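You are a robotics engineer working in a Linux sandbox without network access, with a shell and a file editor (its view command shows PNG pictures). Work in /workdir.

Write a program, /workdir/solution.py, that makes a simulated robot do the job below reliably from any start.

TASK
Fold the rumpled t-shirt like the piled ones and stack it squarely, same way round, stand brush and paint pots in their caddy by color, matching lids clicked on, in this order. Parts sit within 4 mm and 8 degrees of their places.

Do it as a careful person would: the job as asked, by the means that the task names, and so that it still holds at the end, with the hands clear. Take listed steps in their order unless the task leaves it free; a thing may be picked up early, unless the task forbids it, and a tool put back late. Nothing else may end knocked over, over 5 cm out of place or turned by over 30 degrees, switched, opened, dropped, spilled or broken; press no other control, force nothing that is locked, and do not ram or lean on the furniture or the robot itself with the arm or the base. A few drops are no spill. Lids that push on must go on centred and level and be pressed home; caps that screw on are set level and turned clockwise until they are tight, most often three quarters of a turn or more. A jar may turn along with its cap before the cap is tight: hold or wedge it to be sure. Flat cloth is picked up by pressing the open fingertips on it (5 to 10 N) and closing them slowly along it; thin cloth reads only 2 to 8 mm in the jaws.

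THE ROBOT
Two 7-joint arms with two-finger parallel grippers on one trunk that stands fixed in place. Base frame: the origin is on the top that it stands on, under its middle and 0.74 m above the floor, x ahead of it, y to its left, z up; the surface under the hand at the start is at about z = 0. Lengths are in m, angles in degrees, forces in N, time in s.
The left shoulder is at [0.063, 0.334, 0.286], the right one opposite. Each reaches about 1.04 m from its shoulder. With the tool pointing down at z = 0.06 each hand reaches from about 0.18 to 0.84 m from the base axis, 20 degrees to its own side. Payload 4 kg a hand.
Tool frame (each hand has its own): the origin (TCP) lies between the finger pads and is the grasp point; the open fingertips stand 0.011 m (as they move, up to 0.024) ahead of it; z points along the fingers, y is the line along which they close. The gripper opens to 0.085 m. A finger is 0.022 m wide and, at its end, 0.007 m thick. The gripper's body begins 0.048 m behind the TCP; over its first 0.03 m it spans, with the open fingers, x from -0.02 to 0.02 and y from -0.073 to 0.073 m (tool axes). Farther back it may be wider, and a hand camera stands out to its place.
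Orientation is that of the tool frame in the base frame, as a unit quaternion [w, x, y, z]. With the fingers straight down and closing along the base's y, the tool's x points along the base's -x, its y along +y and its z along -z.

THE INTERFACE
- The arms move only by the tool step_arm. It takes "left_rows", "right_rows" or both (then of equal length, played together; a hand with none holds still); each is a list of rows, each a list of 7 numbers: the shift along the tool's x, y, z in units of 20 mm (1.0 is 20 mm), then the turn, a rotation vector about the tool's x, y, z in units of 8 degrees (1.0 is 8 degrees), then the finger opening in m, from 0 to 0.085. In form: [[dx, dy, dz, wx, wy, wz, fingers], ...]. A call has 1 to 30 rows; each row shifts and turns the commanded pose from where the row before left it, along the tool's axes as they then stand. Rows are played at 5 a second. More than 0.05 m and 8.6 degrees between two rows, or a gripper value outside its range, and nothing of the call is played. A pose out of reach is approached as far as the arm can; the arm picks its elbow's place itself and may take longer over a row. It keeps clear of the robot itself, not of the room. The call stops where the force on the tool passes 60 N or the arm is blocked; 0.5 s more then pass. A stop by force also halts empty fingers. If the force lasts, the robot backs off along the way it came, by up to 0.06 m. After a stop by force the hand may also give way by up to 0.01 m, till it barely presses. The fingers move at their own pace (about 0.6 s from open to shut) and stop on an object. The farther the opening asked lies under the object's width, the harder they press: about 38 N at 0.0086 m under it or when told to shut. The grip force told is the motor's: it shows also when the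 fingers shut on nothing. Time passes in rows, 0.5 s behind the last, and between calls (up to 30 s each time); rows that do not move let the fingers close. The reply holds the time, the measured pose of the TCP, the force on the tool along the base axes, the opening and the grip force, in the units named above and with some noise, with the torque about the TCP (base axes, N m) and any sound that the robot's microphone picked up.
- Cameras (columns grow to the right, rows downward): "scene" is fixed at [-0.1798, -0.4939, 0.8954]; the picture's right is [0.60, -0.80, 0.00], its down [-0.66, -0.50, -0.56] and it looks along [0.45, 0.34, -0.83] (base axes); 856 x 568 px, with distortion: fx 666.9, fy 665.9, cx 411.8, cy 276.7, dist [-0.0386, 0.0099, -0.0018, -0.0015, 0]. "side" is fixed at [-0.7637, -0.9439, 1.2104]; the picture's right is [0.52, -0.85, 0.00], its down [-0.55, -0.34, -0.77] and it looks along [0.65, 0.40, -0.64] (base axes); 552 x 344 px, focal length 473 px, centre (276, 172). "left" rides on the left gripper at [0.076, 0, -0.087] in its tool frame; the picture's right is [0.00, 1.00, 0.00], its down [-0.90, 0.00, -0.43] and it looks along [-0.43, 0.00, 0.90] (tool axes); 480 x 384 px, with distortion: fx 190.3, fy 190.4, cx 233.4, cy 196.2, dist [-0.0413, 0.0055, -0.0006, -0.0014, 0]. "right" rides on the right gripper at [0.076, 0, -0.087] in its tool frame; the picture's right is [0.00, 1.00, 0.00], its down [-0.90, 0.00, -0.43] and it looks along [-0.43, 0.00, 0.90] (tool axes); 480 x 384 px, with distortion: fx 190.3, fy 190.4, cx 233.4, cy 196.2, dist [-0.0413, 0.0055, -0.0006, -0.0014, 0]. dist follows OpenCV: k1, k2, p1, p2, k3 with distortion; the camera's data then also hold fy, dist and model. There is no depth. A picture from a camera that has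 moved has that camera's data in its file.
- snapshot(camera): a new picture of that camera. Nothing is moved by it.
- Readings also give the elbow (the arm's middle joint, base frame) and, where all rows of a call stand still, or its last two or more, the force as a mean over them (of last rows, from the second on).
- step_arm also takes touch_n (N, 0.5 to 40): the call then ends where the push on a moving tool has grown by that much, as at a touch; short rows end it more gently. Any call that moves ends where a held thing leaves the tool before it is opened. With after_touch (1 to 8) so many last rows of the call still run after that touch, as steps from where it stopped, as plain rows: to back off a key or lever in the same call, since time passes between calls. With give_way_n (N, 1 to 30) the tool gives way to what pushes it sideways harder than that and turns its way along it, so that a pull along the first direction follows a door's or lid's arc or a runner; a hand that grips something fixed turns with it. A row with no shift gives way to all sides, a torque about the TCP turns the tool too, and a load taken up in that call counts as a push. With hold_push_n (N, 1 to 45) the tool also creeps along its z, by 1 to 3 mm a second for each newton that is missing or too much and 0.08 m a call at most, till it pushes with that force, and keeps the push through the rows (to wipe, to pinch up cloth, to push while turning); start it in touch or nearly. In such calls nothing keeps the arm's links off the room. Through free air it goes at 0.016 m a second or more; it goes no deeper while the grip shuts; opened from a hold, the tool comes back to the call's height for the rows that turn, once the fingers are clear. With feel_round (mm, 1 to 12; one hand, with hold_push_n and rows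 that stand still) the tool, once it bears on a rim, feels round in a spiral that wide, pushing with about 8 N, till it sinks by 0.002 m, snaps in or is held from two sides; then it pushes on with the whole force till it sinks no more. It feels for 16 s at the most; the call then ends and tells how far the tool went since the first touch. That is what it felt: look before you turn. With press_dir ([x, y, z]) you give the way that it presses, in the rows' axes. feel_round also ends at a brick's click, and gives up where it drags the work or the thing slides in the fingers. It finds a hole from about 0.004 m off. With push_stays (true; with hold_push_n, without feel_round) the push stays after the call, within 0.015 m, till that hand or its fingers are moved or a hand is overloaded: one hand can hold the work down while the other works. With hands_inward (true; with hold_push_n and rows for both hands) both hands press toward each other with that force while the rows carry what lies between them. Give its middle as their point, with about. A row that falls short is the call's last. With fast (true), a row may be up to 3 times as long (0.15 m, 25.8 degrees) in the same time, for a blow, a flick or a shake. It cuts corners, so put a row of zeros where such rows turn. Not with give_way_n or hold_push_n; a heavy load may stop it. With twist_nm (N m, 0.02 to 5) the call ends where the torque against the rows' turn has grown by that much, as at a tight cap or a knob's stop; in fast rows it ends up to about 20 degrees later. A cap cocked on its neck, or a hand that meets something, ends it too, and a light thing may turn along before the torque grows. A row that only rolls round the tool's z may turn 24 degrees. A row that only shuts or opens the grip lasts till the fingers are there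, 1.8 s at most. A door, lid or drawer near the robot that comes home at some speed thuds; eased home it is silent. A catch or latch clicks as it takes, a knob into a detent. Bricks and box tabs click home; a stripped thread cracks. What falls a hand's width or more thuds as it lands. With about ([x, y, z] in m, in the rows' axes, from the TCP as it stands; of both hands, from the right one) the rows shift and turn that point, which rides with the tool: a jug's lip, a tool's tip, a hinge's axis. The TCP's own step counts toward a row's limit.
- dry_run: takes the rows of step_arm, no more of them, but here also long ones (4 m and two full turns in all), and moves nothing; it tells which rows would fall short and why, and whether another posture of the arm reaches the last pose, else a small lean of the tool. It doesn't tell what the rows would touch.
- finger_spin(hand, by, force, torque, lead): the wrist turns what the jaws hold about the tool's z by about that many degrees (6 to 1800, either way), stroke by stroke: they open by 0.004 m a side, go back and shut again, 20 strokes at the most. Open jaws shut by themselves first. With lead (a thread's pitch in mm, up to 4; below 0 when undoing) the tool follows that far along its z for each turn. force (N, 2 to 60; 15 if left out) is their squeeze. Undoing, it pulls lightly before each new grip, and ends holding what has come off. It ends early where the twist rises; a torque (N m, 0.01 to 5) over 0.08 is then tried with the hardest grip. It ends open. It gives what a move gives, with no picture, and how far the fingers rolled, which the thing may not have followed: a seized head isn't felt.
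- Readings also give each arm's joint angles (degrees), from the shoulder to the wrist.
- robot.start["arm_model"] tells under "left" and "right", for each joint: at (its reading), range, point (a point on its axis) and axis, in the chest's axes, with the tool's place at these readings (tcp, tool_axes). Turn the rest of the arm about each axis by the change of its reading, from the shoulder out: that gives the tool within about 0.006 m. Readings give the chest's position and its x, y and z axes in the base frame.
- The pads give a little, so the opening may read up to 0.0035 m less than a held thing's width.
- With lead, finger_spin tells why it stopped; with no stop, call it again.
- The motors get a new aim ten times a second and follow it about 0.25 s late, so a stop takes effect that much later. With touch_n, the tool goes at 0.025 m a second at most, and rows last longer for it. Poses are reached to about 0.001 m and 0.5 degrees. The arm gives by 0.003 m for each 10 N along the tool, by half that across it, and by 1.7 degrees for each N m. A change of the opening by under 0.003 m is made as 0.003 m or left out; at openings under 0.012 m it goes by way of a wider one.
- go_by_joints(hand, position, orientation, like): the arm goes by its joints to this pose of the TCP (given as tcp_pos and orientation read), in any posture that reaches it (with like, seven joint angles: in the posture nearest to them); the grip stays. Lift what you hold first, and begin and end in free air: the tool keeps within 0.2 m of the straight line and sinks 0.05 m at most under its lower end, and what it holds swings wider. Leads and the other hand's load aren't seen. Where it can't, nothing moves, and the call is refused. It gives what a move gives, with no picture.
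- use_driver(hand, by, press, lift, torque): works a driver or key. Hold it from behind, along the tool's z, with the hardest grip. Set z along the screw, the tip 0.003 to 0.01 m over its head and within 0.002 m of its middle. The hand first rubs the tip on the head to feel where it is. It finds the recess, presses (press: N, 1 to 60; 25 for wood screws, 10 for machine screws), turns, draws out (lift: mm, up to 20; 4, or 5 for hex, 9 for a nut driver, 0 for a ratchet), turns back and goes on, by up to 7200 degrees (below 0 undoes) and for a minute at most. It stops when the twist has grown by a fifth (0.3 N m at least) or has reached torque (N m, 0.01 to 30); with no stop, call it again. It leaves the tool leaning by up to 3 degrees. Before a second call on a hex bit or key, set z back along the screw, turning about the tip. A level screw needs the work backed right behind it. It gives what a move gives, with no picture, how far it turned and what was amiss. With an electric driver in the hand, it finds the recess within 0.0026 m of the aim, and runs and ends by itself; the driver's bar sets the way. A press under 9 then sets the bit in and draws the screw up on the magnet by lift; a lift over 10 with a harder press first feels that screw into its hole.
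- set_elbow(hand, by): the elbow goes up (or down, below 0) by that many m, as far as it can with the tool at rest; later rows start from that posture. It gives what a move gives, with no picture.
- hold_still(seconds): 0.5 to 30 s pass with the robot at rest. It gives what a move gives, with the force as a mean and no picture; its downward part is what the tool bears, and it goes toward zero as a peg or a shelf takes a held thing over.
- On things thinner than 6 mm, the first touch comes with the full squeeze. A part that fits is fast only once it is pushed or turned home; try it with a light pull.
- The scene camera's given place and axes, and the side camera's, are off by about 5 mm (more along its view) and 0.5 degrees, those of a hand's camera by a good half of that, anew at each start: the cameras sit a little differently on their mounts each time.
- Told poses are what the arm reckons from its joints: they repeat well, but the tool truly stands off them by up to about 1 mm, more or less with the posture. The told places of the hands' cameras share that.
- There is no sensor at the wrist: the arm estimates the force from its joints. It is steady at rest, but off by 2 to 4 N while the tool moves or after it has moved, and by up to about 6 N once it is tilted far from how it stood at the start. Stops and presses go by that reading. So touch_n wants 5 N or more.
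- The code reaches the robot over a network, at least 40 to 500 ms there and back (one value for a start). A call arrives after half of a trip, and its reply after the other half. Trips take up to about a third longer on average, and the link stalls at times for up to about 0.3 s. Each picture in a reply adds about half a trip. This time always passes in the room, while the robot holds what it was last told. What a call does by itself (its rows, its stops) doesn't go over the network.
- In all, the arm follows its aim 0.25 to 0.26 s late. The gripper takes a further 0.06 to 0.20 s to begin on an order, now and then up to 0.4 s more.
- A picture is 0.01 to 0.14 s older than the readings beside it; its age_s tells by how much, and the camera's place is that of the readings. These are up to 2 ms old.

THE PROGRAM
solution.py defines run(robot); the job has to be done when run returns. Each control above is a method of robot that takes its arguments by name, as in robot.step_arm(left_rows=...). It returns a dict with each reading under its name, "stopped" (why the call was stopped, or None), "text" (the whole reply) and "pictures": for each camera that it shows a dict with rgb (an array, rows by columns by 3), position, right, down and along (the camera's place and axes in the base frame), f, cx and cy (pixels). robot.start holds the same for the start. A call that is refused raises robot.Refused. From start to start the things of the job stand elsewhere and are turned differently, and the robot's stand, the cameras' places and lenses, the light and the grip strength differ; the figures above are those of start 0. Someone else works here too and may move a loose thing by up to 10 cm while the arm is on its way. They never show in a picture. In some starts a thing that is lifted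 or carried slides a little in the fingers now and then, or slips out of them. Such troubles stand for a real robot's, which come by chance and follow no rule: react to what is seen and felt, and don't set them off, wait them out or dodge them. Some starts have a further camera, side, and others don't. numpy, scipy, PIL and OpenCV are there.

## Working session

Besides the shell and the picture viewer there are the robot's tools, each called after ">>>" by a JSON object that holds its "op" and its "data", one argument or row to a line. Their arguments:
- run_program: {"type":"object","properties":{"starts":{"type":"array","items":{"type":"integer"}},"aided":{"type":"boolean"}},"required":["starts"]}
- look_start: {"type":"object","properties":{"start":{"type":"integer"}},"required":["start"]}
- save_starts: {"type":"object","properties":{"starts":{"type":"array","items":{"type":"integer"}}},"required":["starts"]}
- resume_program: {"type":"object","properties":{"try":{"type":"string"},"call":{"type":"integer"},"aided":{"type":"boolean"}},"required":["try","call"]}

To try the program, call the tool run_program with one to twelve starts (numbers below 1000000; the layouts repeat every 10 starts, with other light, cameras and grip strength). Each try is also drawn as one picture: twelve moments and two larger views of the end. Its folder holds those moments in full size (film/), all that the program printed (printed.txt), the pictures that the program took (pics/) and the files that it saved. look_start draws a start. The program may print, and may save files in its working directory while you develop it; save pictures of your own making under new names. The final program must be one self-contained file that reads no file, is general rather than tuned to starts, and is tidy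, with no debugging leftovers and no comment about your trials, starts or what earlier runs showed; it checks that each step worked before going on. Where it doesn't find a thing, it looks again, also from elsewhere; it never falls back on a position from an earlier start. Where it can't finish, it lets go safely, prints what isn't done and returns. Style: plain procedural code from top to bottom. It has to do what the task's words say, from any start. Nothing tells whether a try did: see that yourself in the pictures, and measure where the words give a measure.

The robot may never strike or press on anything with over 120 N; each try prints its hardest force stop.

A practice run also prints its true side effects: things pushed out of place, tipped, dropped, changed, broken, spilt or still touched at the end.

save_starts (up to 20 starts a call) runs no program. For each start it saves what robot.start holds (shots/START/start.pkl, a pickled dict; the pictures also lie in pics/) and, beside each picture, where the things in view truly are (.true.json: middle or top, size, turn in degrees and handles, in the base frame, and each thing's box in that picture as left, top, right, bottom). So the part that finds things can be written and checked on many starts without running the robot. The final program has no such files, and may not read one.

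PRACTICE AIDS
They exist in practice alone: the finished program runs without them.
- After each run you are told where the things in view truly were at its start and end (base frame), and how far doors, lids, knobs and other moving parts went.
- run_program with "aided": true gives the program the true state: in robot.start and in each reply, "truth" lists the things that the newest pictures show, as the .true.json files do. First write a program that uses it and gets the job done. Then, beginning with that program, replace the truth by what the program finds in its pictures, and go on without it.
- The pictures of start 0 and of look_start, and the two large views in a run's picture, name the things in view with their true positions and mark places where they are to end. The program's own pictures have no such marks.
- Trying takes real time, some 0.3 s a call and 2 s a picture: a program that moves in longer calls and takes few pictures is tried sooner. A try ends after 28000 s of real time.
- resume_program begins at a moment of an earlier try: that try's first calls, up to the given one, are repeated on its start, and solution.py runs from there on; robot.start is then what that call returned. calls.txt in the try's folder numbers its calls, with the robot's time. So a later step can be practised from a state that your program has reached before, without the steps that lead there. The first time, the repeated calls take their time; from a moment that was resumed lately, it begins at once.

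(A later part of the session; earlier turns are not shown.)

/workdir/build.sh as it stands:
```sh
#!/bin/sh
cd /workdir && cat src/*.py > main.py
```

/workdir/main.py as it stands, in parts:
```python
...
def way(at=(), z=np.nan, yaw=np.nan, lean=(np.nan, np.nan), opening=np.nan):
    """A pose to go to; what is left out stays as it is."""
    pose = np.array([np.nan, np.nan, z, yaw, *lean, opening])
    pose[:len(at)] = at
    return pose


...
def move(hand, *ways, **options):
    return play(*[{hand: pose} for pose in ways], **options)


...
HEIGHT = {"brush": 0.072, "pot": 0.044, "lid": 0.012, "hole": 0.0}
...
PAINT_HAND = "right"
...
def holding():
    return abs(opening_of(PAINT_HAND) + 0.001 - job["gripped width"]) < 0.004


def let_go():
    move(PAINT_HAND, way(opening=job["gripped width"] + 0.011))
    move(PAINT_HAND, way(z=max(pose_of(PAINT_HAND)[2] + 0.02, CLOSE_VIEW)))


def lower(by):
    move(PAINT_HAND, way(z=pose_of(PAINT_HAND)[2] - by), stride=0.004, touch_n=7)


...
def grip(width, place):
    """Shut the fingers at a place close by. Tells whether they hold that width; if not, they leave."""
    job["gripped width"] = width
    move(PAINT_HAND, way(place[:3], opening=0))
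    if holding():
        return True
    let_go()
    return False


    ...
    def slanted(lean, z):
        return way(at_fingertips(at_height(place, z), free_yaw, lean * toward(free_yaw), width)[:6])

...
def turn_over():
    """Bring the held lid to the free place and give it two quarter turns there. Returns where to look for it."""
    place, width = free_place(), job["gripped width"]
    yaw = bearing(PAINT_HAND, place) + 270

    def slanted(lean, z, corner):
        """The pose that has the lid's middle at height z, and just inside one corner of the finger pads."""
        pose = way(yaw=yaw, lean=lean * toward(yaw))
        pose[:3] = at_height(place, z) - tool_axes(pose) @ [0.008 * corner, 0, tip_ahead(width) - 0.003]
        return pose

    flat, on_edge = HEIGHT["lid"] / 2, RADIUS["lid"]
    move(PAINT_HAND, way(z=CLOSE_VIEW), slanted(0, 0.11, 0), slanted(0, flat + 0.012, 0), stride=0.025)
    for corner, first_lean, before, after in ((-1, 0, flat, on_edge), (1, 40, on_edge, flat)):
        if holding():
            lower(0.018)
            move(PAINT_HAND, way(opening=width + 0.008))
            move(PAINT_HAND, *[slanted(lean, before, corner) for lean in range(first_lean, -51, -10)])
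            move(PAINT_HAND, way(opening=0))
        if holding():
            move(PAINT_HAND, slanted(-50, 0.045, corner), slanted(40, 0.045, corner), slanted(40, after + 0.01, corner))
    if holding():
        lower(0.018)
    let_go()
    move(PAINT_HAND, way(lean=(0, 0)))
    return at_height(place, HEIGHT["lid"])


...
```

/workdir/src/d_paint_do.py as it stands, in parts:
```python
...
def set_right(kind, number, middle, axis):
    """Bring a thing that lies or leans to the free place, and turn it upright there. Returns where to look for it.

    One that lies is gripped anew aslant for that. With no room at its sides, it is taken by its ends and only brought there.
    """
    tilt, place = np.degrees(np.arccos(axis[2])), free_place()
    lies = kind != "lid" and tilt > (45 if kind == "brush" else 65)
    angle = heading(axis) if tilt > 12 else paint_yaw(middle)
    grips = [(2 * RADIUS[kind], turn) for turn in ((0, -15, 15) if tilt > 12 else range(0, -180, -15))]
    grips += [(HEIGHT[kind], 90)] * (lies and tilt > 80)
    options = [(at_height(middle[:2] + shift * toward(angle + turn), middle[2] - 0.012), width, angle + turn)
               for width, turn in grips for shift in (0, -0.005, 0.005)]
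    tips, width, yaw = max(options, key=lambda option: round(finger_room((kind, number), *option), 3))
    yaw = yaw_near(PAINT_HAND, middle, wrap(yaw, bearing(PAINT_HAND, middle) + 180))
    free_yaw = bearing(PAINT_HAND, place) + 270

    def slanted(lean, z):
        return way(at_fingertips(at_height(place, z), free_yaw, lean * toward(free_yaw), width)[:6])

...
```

```bash
cd /workdir; python3 - <<'EOF'
p='src/d_paint_do.py'; s=open(p).read()
s=s.replace('''    grips += [(HEIGHT[kind], 90)] * (lies and tilt > 80)
''','''    if lies and tilt > 80:
        grips.append((HEIGHT[kind], 90))
''')
open(p,'w').write(s)
EOF
./build.sh; for n in 1 3 5 7 6; do echo == $n; grep -E "^(PLAN|DROPPED|TRUTH|SEE_FROM|SET_RIGHT|GRIP .*False|TURN_OVER|PUT_BACK|PRESS_LID|IS_SEATED lid.*|TARGET_FOR.*None)" runs/061_start$n/log.txt | cut -c1-190 | sed -n '1,60p' | awk '/DROPPED/{p=1} p'; done
```

```text
== 1
DROPPED lid 0 0.77
PUT_BACK lid 0 [-0.0002 -0.      0.0114] -> None
IS_SEATED lid 0 -> False
TRUTH lid 0 ('caddy', array([-0.033, -0.068]), 'at', [0.321, -0.432, 0.012], 'tilt', 180)
TURN_OVER -> [ 0.4257 -0.1117  0.012 ]
IS_SEATED lid 0 -> False
TRUTH lid 0 ('caddy', array([-0.187,  0.231]), 'at', [0.426, -0.112, 0.006], 'tilt', 0)
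IS_SEATED lid 0 -> True
TRUTH lid 1 ('caddy', array([-0.076, -0.159]), 'at', [0.227, -0.465, 0.012], 'tilt', 0)
DROPPED lid 1 0.91
PUT_BACK lid 1 [ 0.0014 -0.      0.0126] -> None
IS_SEATED lid 1 -> False
TRUTH lid 1 ('caddy', array([-0.046, -0.078]), 'at', [0.305, -0.429, 0.012], 'tilt', 180)
GRIP 0.0470 [ 0.3039 -0.4276  0.0291] -> False
IS_SEATED lid 1 -> False
TRUTH lid 1 ('caddy', array([-0.07 , -0.162]), 'at', [0.229, -0.471, 0.012], 'tilt', 180)
TURN_OVER -> [ 0.4257 -0.1117  0.012 ]
IS_SEATED lid 1 -> False
TRUTH lid 1 ('caddy', array([-0.149,  0.223]), 'at', [0.448, -0.145, 0.006], 'tilt', 180)
TURN_OVER -> [ 0.4257 -0.1117  0.012 ]
IS_SEATED lid 1 -> False
TRUTH lid 1 ('caddy', array([-0.13 ,  0.207]), 'at', [0.45, -0.17, 0.006], 'tilt', 180)
TURN_OVER -> [ 0.4257 -0.1117  0.012 ]
IS_SEATED lid 1 -> False
TRUTH lid 1 ('caddy', array([-0.144,  0.22 ]), 'at', [0.45, -0.15, 0.006], 'tilt', 180)
TURN_OVER -> [ 0.4257 -0.1117  0.012 ]
IS_SEATED lid 1 -> False
TRUTH lid 1 ('caddy', array([-0.188,  0.229]), 'at', [0.426, -0.113, 0.006], 'tilt', 0)
IS_SEATED lid 1 -> True
TRUTH lid 2 ('caddy', array([-0.   , -0.158]), 'at', [0.281, -0.518, 0.012], 'tilt', 0)
DROPPED lid 2 0.66
PUT_BACK lid 2 [ 0.0008 -0.      0.0116] -> None
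IS_SEATED lid 2 -> False
SEE_FROM_THREE_SIDES lid 2 [ 0.3879 -0.4569  0.03  ] -> ([ 0.388  -0.4598  0.0253], [-0.5393 -0.5739  0.6162])
TRUTH lid 2 ('caddy', array([ 0.032, -0.042]), 'at', [0.387, -0.46, 0.027], 'tilt', 53)
SET_RIGHT lid 2 [ 0.388  -0.4598  0.0253] [-0.5393 -0.5739  0.6162] -> [ 0.4257 -0.1117  0.012 ]
IS_SEATED lid 2 -> False
TRUTH lid 2 ('caddy', array([-0.203,  0.234]), 'at', [0.419, -0.099, 0.006], 'tilt', 0)
IS_SEATED lid 2 -> True
== 3
DROPPED brush 3 0.73
PUT_BACK brush 3 [-0.0002 -0.      0.0021] -> None
SEE_FROM_THREE_SIDES brush 3 [ 0.4463 -0.5214  0.078 ] -> ([ 0.4471 -0.5245  0.0374], [-0.0711  0.133   0.9886])
TRUTH brush 3 ('caddy', array([ 0.07 , -0.043]), 'at', [0.446, -0.521, 0.042], 'tilt', 0)
TRUTH pot 0 ('caddy', array([ 0.002, -0.091]), 'at', [0.364, -0.506, 0.028], 'tilt', 0)
TRUTH pot 1 ('caddy', array([ 0.073, -0.089]), 'at', [0.415, -0.556, 0.028], 'tilt', 0)
TRUTH pot 2 ('caddy', array([-0.07 , -0.092]), 'at', [0.313, -0.455, 0.028], 'tilt', 0)
TRUTH lid 0 ('caddy', array([ 0.078, -0.158]), 'at', [0.37, -0.607, 0.012], 'tilt', 0)
DROPPED lid 0 0.65
PUT_BACK lid 0 [0.0004 0.     0.0109] -> None
IS_SEATED lid 0 -> False
SEE_FROM_THREE_SIDES lid 0 [ 0.3835 -0.4522  0.03  ] -> ([ 0.3824 -0.4537  0.0266], [-0.6076 -0.5603  0.5629])
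TRUTH lid 0 ('caddy', array([-0.023, -0.042]), 'at', [0.382, -0.454, 0.027], 'tilt', 54)
SET_RIGHT lid 0 [ 0.3824 -0.4537  0.0266] [-0.6076 -0.5603  0.5629] -> [ 0.4309 -0.1122  0.012 ]
IS_SEATED lid 0 -> False
TRUTH lid 0 ('caddy', array([-0.242,  0.235]), 'at', [0.428, -0.104, 0.006], 'tilt', 0)
IS_SEATED lid 0 -> True
TRUTH lid 1 ('caddy', array([-0.075, -0.159]), 'at', [0.263, -0.5, 0.012], 'tilt', 0)
DROPPED lid 1 0.69
PUT_BACK lid 1 [ 0.0003 -0.      0.0108] -> None
IS_SEATED lid 1 -> False
SEE_FROM_THREE_SIDES lid 1 [ 0.4004 -0.4449  0.03  ] -> ([ 0.4077 -0.4422  0.0448], [-0.5204 -0.6436  0.5612])
TRUTH lid 1 ('caddy', array([-0.016, -0.017]), 'at', [0.406, -0.442, 0.051], 'tilt', 51)
SET_RIGHT lid 1 [ 0.4077 -0.4422  0.0448] [-0.5204 -0.6436  0.5612] -> [ 0.4309 -0.1122  0.012 ]
IS_SEATED lid 1 -> False
TRUTH lid 1 ('caddy', array([-0.249,  0.238]), 'at', [0.424, -0.097, 0.006], 'tilt', 0)
IS_SEATED lid 1 -> True
TRUTH lid 2 ('caddy', array([-0.001, -0.16 ]), 'at', [0.316, -0.554, 0.012], 'tilt', 0)
DROPPED lid 2 0.86
PUT_BACK lid 2 [0.0004 0.     0.0112] -> None
IS_SEATED lid 2 -> False
TRUTH lid 2 ('caddy', array([ 0.053, -0.101]), 'at', [0.396, -0.55, 0.012], 'tilt', 180)
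TURN_OVER -> [ 0.4309 -0.1122  0.012 ]
IS_SEATED lid 2 -> False
TRUTH lid 2 ('caddy', array([-0.198,  0.225]), 'at', [0.452, -0.143, 0.006], 'tilt', 180)
TURN_OVER -> [ 0.4309 -0.1122  0.012 ]
IS_SEATED lid 2 -> False
TRUTH lid 2 ('caddy', array([-0.198,  0.219]), 'at', [0.448, -0.148, 0.006], 'tilt', 180)
TURN_OVER -> [ 0.4309 -0.1122  0.012 ]
IS_SEATED lid 2 -> False
TRUTH lid 2 ('caddy', array([-0.234,  0.233]), 'at', [0.433, -0.112, 0.006], 'tilt', 0)
IS_SEATED lid 2 -> True
== 5
DROPPED lid 0 0.86
PUT_BACK lid 0 [-0.0002 -0.      0.0108] -> None
IS_SEATED lid 0 -> False
TRUTH lid 0 ('caddy', array([-0.009, -0.097]), 'at', [0.351, -0.434, 0.012], 'tilt', 180)
TURN_OVER -> [ 0.4683 -0.0761  0.012 ]
IS_SEATED lid 0 -> False
TRUTH lid 0 ('caddy', array([-0.113,  0.126]), 'at', [0.435, -0.203, 0.006], 'tilt', 180)
TURN_OVER -> [ 0.4683 -0.0761  0.012 ]
IS_SEATED lid 0 -> False
TRUTH lid 0 ('caddy', array([-0.165,  0.231]), 'at', [0.472, -0.092, 0.006], 'tilt', 0)
IS_SEATED lid 0 -> True
TRUTH lid 1 ('caddy', array([-0.076, -0.156]), 'at', [0.263, -0.429, 0.012], 'tilt', 0)
DROPPED lid 1 0.86
PUT_BACK lid 1 [0.0011 0.     0.0129] -> None
IS_SEATED lid 1 -> False
TRUTH lid 1 ('caddy', array([-0.037, -0.073]), 'at', [0.349, -0.397, 0.012], 'tilt', 180)
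TURN_OVER -> [ 0.4683 -0.0761  0.012 ]
IS_SEATED lid 1 -> False
TRUTH lid 1 ('caddy', array([-0.179,  0.239]), 'at', [0.469, -0.077, 0.006], 'tilt', 0)
IS_SEATED lid 1 -> True
TRUTH lid 2 ('caddy', array([-0.001, -0.157]), 'at', [0.316, -0.483, 0.012], 'tilt', 0)
DROPPED lid 2 0.77
PUT_BACK lid 2 [-0.0007  0.      0.0109] -> None
IS_SEATED lid 2 -> False
SEE_FROM_THREE_SIDES lid 2 [ 0.4218 -0.4286  0.03  ] -> ([ 0.4236 -0.4298  0.024 ], [-0.3854 -0.3754  0.8429])
TRUTH lid 2 ('caddy', array([ 0.037, -0.046]), 'at', [0.422, -0.431, 0.026], 'tilt', 40)
SET_RIGHT lid 2 [ 0.4236 -0.4298  0.024 ] [-0.3854 -0.3754  0.8429] -> [ 0.4683 -0.0761  0.012 ]
IS_SEATED lid 2 -> False
TRUTH lid 2 ('caddy', array([-0.184,  0.239]), 'at', [0.467, -0.073, 0.006], 'tilt', 0)
IS_SEATED lid 2 -> True
== 7
DROPPED lid 0 0.81
PUT_BACK lid 0 [-0.0002  0.      0.0115] -> None
IS_SEATED lid 0 -> False
TRUTH lid 0 ('caddy', array([-0.049, -0.11 ]), 'at', [0.245, -0.486, 0.012], 'tilt', 180)
TURN_OVER -> [ 0.3889 -0.1485  0.012 ]
IS_SEATED lid 0 -> False
TRUTH lid 0 ('caddy', array([-0.184,  0.231]), 'at', [0.389, -0.149, 0.006], 'tilt', 0)
IS_SEATED lid 0 -> True
TRUTH lid 1 ('caddy', array([-0.077, -0.157]), 'at', [0.192, -0.5, 0.012], 'tilt', 0)
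DROPPED lid 1 0.89
PUT_BACK lid 1 [0.0013 0.     0.0126] -> None
IS_SEATED lid 1 -> False
TRUTH lid 1 ('caddy', array([-0.027, -0.073]), 'at', [0.287, -0.475, 0.012], 'tilt', 180)
TURN_OVER -> [ 0.3889 -0.1485  0.012 ]
IS_SEATED lid 1 -> False
TRUTH lid 1 ('caddy', array([-0.184,  0.231]), 'at', [0.389, -0.149, 0.006], 'tilt', 0)
IS_SEATED lid 1 -> True
TRUTH lid 2 ('caddy', array([-0.002, -0.159]), 'at', [0.245, -0.554, 0.012], 'tilt', 0)
DROPPED lid 2 0.85
PUT_BACK lid 2 [ 0.0005 -0.      0.0115] -> None
IS_SEATED lid 2 -> False
TRUTH lid 2 ('caddy', array([-0.004, -0.075]), 'at', [0.303, -0.493, 0.012], 'tilt', 180)
TURN_OVER -> [ 0.3889 -0.1485  0.012 ]
IS_SEATED lid 2 -> False
TRUTH lid 2 ('caddy', array([-0.185,  0.23 ]), 'at', [0.389, -0.149, 0.006], 'tilt', 0)
IS_SEATED lid 2 -> True
== 6
DROPPED brush 3 0.65
PUT_BACK brush 3 [-0.0001  0.      0.003 ] -> None
SEE_FROM_THREE_SIDES brush 3 [ 0.4678 -0.4891  0.078 ] -> ([ 0.4679 -0.4918  0.0386], [-0.066   0.1179  0.9908])
TRUTH brush 3 ('caddy', array([ 0.062, -0.055]), 'at', [0.467, -0.489, 0.042], 'tilt', 0)
TRUTH pot 0 ('caddy', array([ 0.001, -0.089]), 'at', [0.4, -0.47, 0.028], 'tilt', 0)
DROPPED pot 0 0.76
PUT_BACK pot 0 [ 0.0001 -0.      0.0059] -> None
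TRUTH pot 1 ('caddy', array([ 0.073, -0.09 ]), 'at', [0.45, -0.521, 0.028], 'tilt', 0)
DROPPED pot 1 0.7
PUT_BACK pot 1 [0.0005 0.     0.0061] -> None
SEE_FROM_THREE_SIDES pot 1 [ 0.4536 -0.4139  0.074 ] -> ([ 0.4527 -0.4126  0.0517], [ 0.0422 -0.0592  0.9974])
TRUTH pot 1 ('caddy', array([-0.001, -0.012]), 'at', [0.453, -0.414, 0.052], 'tilt', 0)
TRUTH pot 2 ('caddy', array([-0.07 , -0.091]), 'at', [0.349, -0.419, 0.028], 'tilt', 0)
DROPPED pot 2 0.71
PUT_BACK pot 2 [0.     0.     0.0055] -> None
SEE_FROM_THREE_SIDES pot 2 [ 0.3489 -0.5153  0.03  ] -> None
SEE_FROM_THREE_SIDES pot 2 [ 0.4639 -0.4481  0.074 ] -> ([ 0.4636 -0.4494  0.0519], [-0.0061  0.0651  0.9979])
TRUTH pot 2 ('caddy', array([ 0.03, -0.03]), 'at', [0.463, -0.448, 0.052], 'tilt', 0)
TRUTH lid 0 ('caddy', array([ 0.079, -0.157]), 'at', [0.405, -0.572, 0.012], 'tilt', 0)
IS_SEATED lid 0 -> True
TRUTH lid 1 ('caddy', array([-0.072, -0.16 ]), 'at', [0.298, -0.465, 0.012], 'tilt', 0)
IS_SEATED lid 1 -> True
TRUTH lid 2 ('caddy', array([ 0.003, -0.159]), 'at', [0.352, -0.518, 0.012], 'tilt', 0)
IS_SEATED lid 2 -> True
```

```bash
cd /workdir; grep -n -A24 "IS_OVERTURNED.*True" runs/061_start1/log.txt | cut -c1-170 | sed -n '1,26p;52,130p' | grep -v "snap "
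```

```text
144:IS_OVERTURNED <pic> [ 0.3209 -0.4318  0.018 ] -> True
145-#102 t=142.4 rt=281  r[0.321, -0.4324, 0.0461] F[0.3, 0.0, 1.0] o=0.0633/0.1 q3=-0 ev=-0.12  
146-#103 t=144.6 rt=284 {'touch_n': 9} r[0.3214, -0.4319, 0.0262] F[0.3, 0.5, 6.7] o=0.054/2.2 q3=-0 ev=-0.11 STOP stopped in row 7 (right hand): touch 
147-#104 t=145.8 rt=287  r[0.3202, -0.4315, 0.0459] F[-0.1, 0.7, -0.6] o=0.0636/0.1 q3=-1 ev=-0.12  
148-#105 t=147.2 rt=289 {'touch_n': 9} r[0.3212, -0.432, 0.0281] F[-0.5, 1.8, 1.0] o=0.0636/0.1 q3=-1 ev=-0.11  
149-#106 t=148.7 rt=291  r[0.3213, -0.4318, 0.0292] F[0.0, 2.0, 0.8] o=0.0473/39.5 q3=-1 ev=-0.11  
150-GRIP 0.0470 [ 0.3209 -0.4318  0.0291] -> True
151-#107 t=153.9 rt=302  r[0.4257, -0.1124, 0.0351] F[0.3, 1.1, -1.0] o=0.0459/36.0 q3=-14 ev=0.05  
152-#108 t=155.6 rt=305 {'touch_n': 7} r[0.4256, -0.112, 0.0238] F[-0.8, 0.3, -0.5] o=0.0459/35.9 q3=-14 ev=0.06 STOP stopped in row 5 (right hand): touch 
153-#109 t=156.7 rt=307  r[0.4256, -0.112, 0.0237] F[-0.5, 0.3, -1.3] o=0.0549/0.0 q3=-14 ev=0.06  
154-#110 t=159.5 rt=311  r[0.4309, -0.1193, 0.0248] F[0.4, -0.6, 2.1] o=0.0549/0.0 q3=-48 ev=-0.07  
155-#111 t=161.1 rt=313  r[0.431, -0.1195, 0.0245] F[0.4, -0.6, 2.3] o=0.0456/39.7 q3=-48 ev=-0.07  
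156-#112 t=164.5 rt=321  r[0.4158, -0.0957, 0.0433] F[-0.7, 3.5, -2.4] o=0.0456/39.6 q3=5 ev=0.12  
157-#113 t=166.3 rt=325 {'touch_n': 7} r[0.416, -0.0958, 0.0325] F[-2.0, 4.0, -1.4] o=0.0456/39.6 q3=5 ev=0.13 STOP stopped in row 5 (right hand): touch 
158-#114 t=167.3 rt=326  r[0.416, -0.0959, 0.0325] F[-1.7, 3.5, -2.2] o=0.0557/0.0 q3=5 ev=0.13  
159-#115 t=171.9 rt=332  r[0.4358, -0.1288, 0.0295] F[-0.3, -0.8, 4.0] o=0.0557/0.0 q3=-50 ev=-0.08  
160-#116 t=173.7 rt=334  r[0.4357, -0.1287, 0.0295] F[-0.1, -0.7, 4.3] o=0.0456/39.3 q3=-50 ev=-0.08  
161-#117 t=177.2 rt=341  r[0.4235, -0.1058, 0.0358] F[-0.9, 3.4, -1.3] o=0.0456/39.6 q3=3 ev=0.13  
162-#118 t=178.9 rt=344 {'touch_n': 7} r[0.4228, -0.1061, 0.0263] F[-0.9, 3.9, -0.3] o=0.0456/39.7 q3=3 ev=0.13 STOP stopped in row 5 (right hand): touch 
163-#119 t=180.2 rt=345  r[0.4229, -0.1062, 0.0263] F[-0.5, 3.8, -1.3] o=0.0585/0.1 q3=3 ev=0.13  
164-#120 t=181.6 rt=346  r[0.4225, -0.1072, 0.1351] F[-0.3, 2.4, -1.0] o=0.0585/0.1 q3=0 ev=0.07  
165-#121 t=183.4 rt=349  r[0.4222, -0.1055, 0.1348] F[1.0, 2.2, -0.7] o=0.0585/0.2 q3=-17 ev=-0.01  
166-TURN_OVER -> [ 0.4257 -0.1117  0.012 ]
167-TAKE lid 0 -> None
168-#122 t=186.7 rt=353  r[0.3784, -0.4425, 0.1693] F[0.9, 1.0, -0.7] o=0.0585/0.1 q3=-11 ev=-0.16  
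--
254-#180 t=265.0 rt=457  r[0.2287, -0.474, 0.049] F[-0.4, 0.6, 1.2] o=0.0627/0.0 q3=-13 ev=-0.23  
255-#181 t=266.4 rt=458 {'touch_n': 9} r[0.2293, -0.4732, 0.0296] F[-0.5, 0.0, 1.9] o=0.0627/0.1 q3=-11 ev=-0.22  
256-#182 t=268.0 rt=460  r[0.2292, -0.4742, 0.0308] F[-0.3, 0.4, 1.4] o=0.0468/39.7 q3=-11 ev=-0.22  
257-GRIP 0.0470 [ 0.2291 -0.4736  0.0303] -> True
258-#183 t=273.8 rt=468  r[0.4245, -0.1112, 0.0362] F[-0.5, 0.4, -0.4] o=0.0468/38.3 q3=-21 ev=0.05  
259-#184 t=275.8 rt=471 {'touch_n': 7} r[0.4247, -0.1112, 0.0219] F[-0.8, 1.2, 1.2] o=0.0468/38.1 q3=-20 ev=0.06 STOP stopped in row 5 (right hand): touch 
260-#185 t=276.8 rt=472  r[0.4247, -0.1112, 0.0219] F[-0.3, 1.3, 0.5] o=0.0552/0.0 q3=-20 ev=0.06  
261-#186 t=279.6 rt=475  r[0.4304, -0.119, 0.0248] F[0.1, -0.8, 3.8] o=0.0552/0.1 q3=-53 ev=-0.09  
262-#187 t=281.4 rt=476  r[0.4304, -0.1195, 0.0244] F[0.4, -0.6, 4.3] o=0.0468/39.8 q3=-53 ev=-0.09  
263-#188 t=284.9 rt=481  r[0.4154, -0.0962, 0.0422] F[-0.5, 3.1, -2.6] o=0.0468/39.6 q3=-3 ev=0.13  
264-#189 t=286.6 rt=483 {'touch_n': 7} r[0.4156, -0.0959, 0.0332] F[-1.5, 3.6, -1.3] o=0.0468/38.7 q3=-3 ev=0.13 STOP stopped in row 5 (right hand): touch 
265-#190 t=287.6 rt=484  r[0.4157, -0.0961, 0.0331] F[-1.1, 3.3, -2.0] o=0.0552/0.1 q3=-3 ev=0.13  
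266-#191 t=292.1 rt=488  r[0.4366, -0.1287, 0.0303] F[0.0, -1.6, 3.5] o=0.0552/0.2 q3=-55 ev=-0.10  
267-#192 t=293.6 rt=490  r[0.436, -0.1281, 0.0294] F[0.4, -1.9, 3.7] o=0.0/30.7 q3=-55 ev=-0.10  
268-#193 t=295.0 rt=491  r[0.436, -0.1281, 0.0294] F[0.4, -1.9, 3.8] o=0.0585/0.1 q3=-55 ev=-0.10  
269-#194 t=296.2 rt=492  r[0.437, -0.1284, 0.1358] F[-1.0, -0.9, 2.6] o=0.0585/0.1 q3=-61 ev=-0.12  
270-#195 t=298.3 rt=494  r[0.4367, -0.1288, 0.1344] F[-0.4, 1.2, 0.4] o=0.0585/0.0 q3=-40 ev=-0.03  
271-TURN_OVER -> [ 0.4257 -0.1117  0.012 ]
272-TAKE lid 1 -> None
273-#196 t=301.5 rt=496  r[0.381, -0.4422, 0.171] F[0.8, 0.3, 0.6] o=0.0585/0.0 q3=-45 ev=-0.22  
275-IS_SEATED lid 1 -> False
--
285:IS_OVERTURNED <pic> [ 0.4485 -0.1453  0.012 ] -> True
286-#204 t=311.5 rt=508  r[0.4493, -0.146, 0.0412] F[-0.7, 0.5, 0.1] o=0.0636/0.0 q3=-30 ev=0.02  
287-#205 t=313.7 rt=510 {'touch_n': 9} r[0.4482, -0.1464, 0.0191] F[0.6, 1.0, 3.7] o=0.0596/0.4 q3=-28 ev=0.04 STOP stopped in row 7 (right hand): touch 
288-#206 t=315.3 rt=511  r[0.4486, -0.1448, 0.0407] F[-0.1, 1.1, 0.4] o=0.0627/0.0 q3=-30 ev=0.02  
289-#207 t=316.8 rt=512 {'touch_n': 9} r[0.4483, -0.1451, 0.0228] F[1.1, 1.3, 0.8] o=0.0627/0.0 q3=-28 ev=0.04  
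290-#208 t=318.5 rt=514  r[0.4485, -0.1452, 0.0237] F[1.0, 1.2, 0.5] o=0.0473/39.8 q3=-28 ev=0.04  
291-GRIP 0.0470 [ 0.4485 -0.1453  0.0231] -> True
292-#209 t=321.4 rt=517  r[0.4253, -0.1123, 0.0361] F[-0.8, 0.1, 0.9] o=0.0473/39.6 q3=-30 ev=0.04  
293-#210 t=323.3 rt=519 {'touch_n': 7} r[0.4259, -0.1119, 0.0223] F[-0.6, 0.3, 2.0] o=0.0473/40.0 q3=-29 ev=0.05 STOP stopped in row 5 (right hand): touch 
294-#211 t=324.4 rt=520  r[0.426, -0.112, 0.0222] F[-0.2, 0.2, 1.0] o=0.0557/0.2 q3=-29 ev=0.05  
295-#212 t=328.0 rt=523  r[0.4301, -0.1187, 0.0238] F[0.4, -1.6, 2.4] o=0.0557/0.1 q3=-59 ev=-0.10  
296-#213 t=329.5 rt=525  r[0.43, -0.1187, 0.0237] F[0.4, -1.6, 2.3] o=0.0473/39.9 q3=-59 ev=-0.10  
297-#214 t=333.0 rt=529  r[0.4168, -0.0964, 0.0433] F[-1.5, 3.3, -1.7] o=0.0473/39.8 q3=-13 ev=0.14  
298-#215 t=334.7 rt=531 {'touch_n': 7} r[0.4163, -0.096, 0.0322] F[-1.7, 2.1, -0.9] o=0.0473/39.7 q3=-13 ev=0.14 STOP stopped in row 5 (right hand): touch 
299-#216 t=335.8 rt=532  r[0.4163, -0.0961, 0.0321] F[-1.1, 1.8, -2.1] o=0.0557/0.1 q3=-13 ev=0.14  
300-#217 t=340.2 rt=535  r[0.4362, -0.1288, 0.0293] F[-0.3, -1.7, 3.1] o=0.0557/0.0 q3=-60 ev=-0.11  
301-#218 t=341.8 rt=537  r[0.4361, -0.129, 0.0295] F[0.4, -2.5, 3.0] o=0.0/26.5 q3=-60 ev=-0.11  
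302-#219 t=343.2 rt=538  r[0.4361, -0.129, 0.0295] F[0.4, -2.5, 3.0] o=0.058/0.1 q3=-60 ev=-0.11  
303-#220 t=344.5 rt=539  r[0.4355, -0.1289, 0.1348] F[-0.1, -1.3, 2.5] o=0.058/0.1 q3=-67 ev=-0.13  
304-#221 t=346.6 rt=541  r[0.4356, -0.1288, 0.1344] F[0.7, 0.6, -0.2] o=0.058/0.1 q3=-47 ev=-0.03  
305-TURN_OVER -> [ 0.4257 -0.1117  0.012 ]
306-TAKE lid 1 -> None
307-#222 t=349.0 rt=543  r[0.3795, -0.4429, 0.1699] F[0.0, 1.9, 1.2] o=0.058/0.1 q3=-56 ev=-0.25  
309-IS_SEATED lid 1 -> False
--
319:IS_OVERTURNED <pic> [ 0.4508 -0.1701  0.012 ] -> True
320-#230 t=357.5 rt=555  r[0.4506, -0.1702, 0.0398] F[0.0, 1.4, 0.0] o=0.0627/0.0 q3=-37 ev=0.00  
321-#231 t=359.5 rt=556 {'touch_n': 9} r[0.4519, -0.1697, 0.0185] F[-1.2, -0.2, 1.8] o=0.0627/0.1 q3=-35 ev=0.02 STOP stopped in row 6 (right hand): touch 
322-#232 t=360.5 rt=557  r[0.4496, -0.1703, 0.042] F[0.2, 0.1, -1.5] o=0.0627/0.0 q3=-37 ev=0.00  
323-#233 t=362.1 rt=558 {'touch_n': 9} r[0.4509, -0.17, 0.0221] F[1.8, 1.1, -0.3] o=0.0627/0.0 q3=-35 ev=0.01  
324-#234 t=363.5 rt=560  r[0.4514, -0.1699, 0.0239] F[1.2, 0.7, -0.9] o=0.0473/39.4 q3=-35 ev=0.01  
325-GRIP 0.0470 [ 0.4508 -0.1701  0.0231] -> True
326-#235 t=367.3 rt=563  r[0.426, -0.1121, 0.0364] F[-1.0, 1.6, -1.0] o=0.0473/39.7 q3=-36 ev=0.04  
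327-#236 t=369.1 rt=566 {'touch_n': 7} r[0.4267, -0.1117, 0.0226] F[-1.1, 1.2, 1.6] o=0.0473/40.1 q3=-35 ev=0.04 STOP stopped in row 5 (right hand): touch 
328-#237 t=370.2 rt=567  r[0.4268, -0.1118, 0.0225] F[-0.6, 1.1, 0.6] o=0.0557/0.2 q3=-35 ev=0.04  
329-#238 t=373.1 rt=569  r[0.4302, -0.1196, 0.0243] F[-0.5, -1.0, 2.6] o=0.0557/0.0 q3=-64 ev=-0.11  
330-#239 t=374.8 rt=570  r[0.4304, -0.1201, 0.0243] F[-0.1, -1.2, 2.4] o=0.0465/39.7 q3=-64 ev=-0.11  
331-#240 t=378.4 rt=574  r[0.4161, -0.0956, 0.0428] F[-0.9, 3.4, -2.6] o=0.0465/39.4 q3=-19 ev=0.14  
332-#241 t=380.0 rt=575 {'touch_n': 7} r[0.4159, -0.0961, 0.0344] F[-1.2, 2.8, -1.5] o=0.0465/40.3 q3=-18 ev=0.15 STOP stopped in row 5 (right hand): touch 
333-#242 t=381.1 rt=576  r[0.4159, -0.0961, 0.0343] F[-0.8, 2.6, -2.7] o=0.0549/0.1 q3=-18 ev=0.15  
334-#243 t=386.3 rt=580  r[0.435, -0.1281, 0.0295] F[-0.3, -1.3, 3.0] o=0.0549/0.0 q3=-63 ev=-0.12  
335-#244 t=387.5 rt=581  r[0.4352, -0.1281, 0.029] F[-1.7, -1.9, 3.4] o=0.0/31.8 q3=-63 ev=-0.12  
336-#245 t=389.0 rt=583  r[0.4353, -0.1282, 0.0291] F[-1.7, -2.0, 3.4] o=0.0577/0.1 q3=-63 ev=-0.12  
337-#246 t=390.2 rt=584  r[0.4352, -0.1283, 0.1353] F[-0.8, -2.9, 1.6] o=0.0577/0.0 q3=-70 ev=-0.13  
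338-#247 t=392.3 rt=585  r[0.4353, -0.1276, 0.1346] F[0.7, 1.4, -1.2] o=0.0577/0.0 q3=-52 ev=-0.03  
339-TURN_OVER -> [ 0.4257 -0.1117  0.012 ]
340-TAKE lid 1 -> None
341-#248 t=395.5 rt=587  r[0.3818, -0.4438, 0.1704] F[0.6, 1.1, -0.9] o=0.0577/0.1 q3=-63 ev=-0.27  
343-IS_SEATED lid 1 -> False
--
353:IS_OVERTURNED <pic> [ 0.4505 -0.1499  0.012 ] -> True
354-#256 t=404.3 rt=598  r[0.4502, -0.1487, 0.0399] F[0.0, 0.8, 0.4] o=0.0636/0.0 q3=-41 ev=0.01  
355-#257 t=406.3 rt=600 {'touch_n': 9} r[0.4514, -0.1499, 0.019] F[0.9, 1.7, 4.1] o=0.0599/1.7 q3=-39 ev=0.02 STOP stopped in row 6 (right hand): touch 
356-#258 t=407.9 rt=601  r[0.4499, -0.1501, 0.0401] F[-0.3, 0.4, 0.8] o=0.0633/0.0 q3=-41 ev=0.01  
```

```bash
cd /workdir; python3 - <<'EOF'
p='src/d_paint_do.py'; s=open(p).read()
a=s.index('    for corner, first_lean, before, after in'); b=s.index('    if holding():\n        lower(0.018)\n    let_go()')
s=s[:a]+'''    # On its edge a lid falls easily toward its closed side, so the first turn goes a little farther.
    for corner, first_lean, last_lean, before, after in ((-1, 0, 47, flat, on_edge), (1, 47, 40, on_edge, flat)):
        if holding():
            lower(0.018)
            move(PAINT_HAND, way(opening=width + 0.012))
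            move(PAINT_HAND, *[slanted(lean, before, corner) for lean in np.linspace(first_lean, -50, 8)])
            move(PAINT_HAND, way(opening=0))
        if holding():
            move(PAINT_HAND, slanted(-50, 0.045, corner), slanted(last_lean, 0.045, corner), slanted(last_lean, after + 0.01, corner))
'''+s[b:]
open(p,'w').write(s)
EOF
./build.sh; sed -n '/^def turn_over/,/^def take/p' main.py
```

```text
def turn_over():
    """Bring the held lid to the free place and give it two quarter turns there. Returns where to look for it."""
    place, width = free_place(), job["gripped width"]
    yaw = bearing(PAINT_HAND, place) + 270

    def slanted(lean, z, corner):
        """The pose that has the lid's middle at height z, and just inside one corner of the finger pads."""
        pose = way(yaw=yaw, lean=lean * toward(yaw))
        pose[:3] = at_height(place, z) - tool_axes(pose) @ [0.008 * corner, 0, tip_ahead(width) - 0.003]
        return pose

    flat, on_edge = HEIGHT["lid"] / 2, RADIUS["lid"]
    move(PAINT_HAND, way(z=CLOSE_VIEW), slanted(0, 0.11, 0), slanted(0, flat + 0.012, 0), stride=0.025)
    # On its edge a lid falls easily toward its closed side, so the first turn goes a little farther.
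    for corner, first_lean, last_lean, before, after in ((-1, 0, 47, flat, on_edge), (1, 47, 40, on_edge, flat)):
        if holding():
            lower(0.018)
            move(PAINT_HAND, way(opening=width + 0.012))
            move(PAINT_HAND, *[slanted(lean, before, corner) for lean in np.linspace(first_lean, -50, 8)])
            move(PAINT_HAND, way(opening=0))
        if holding():
            move(PAINT_HAND, slanted(-50, 0.045, corner), slanted(last_lean, 0.045, corner), slanted(last_lean, after + 0.01, corner))
    if holding():
        lower(0.018)
    let_go()
    move(PAINT_HAND, way(lean=(0, 0)))
    return at_height(place, HEIGHT["lid"])


def take(kind, number):
```

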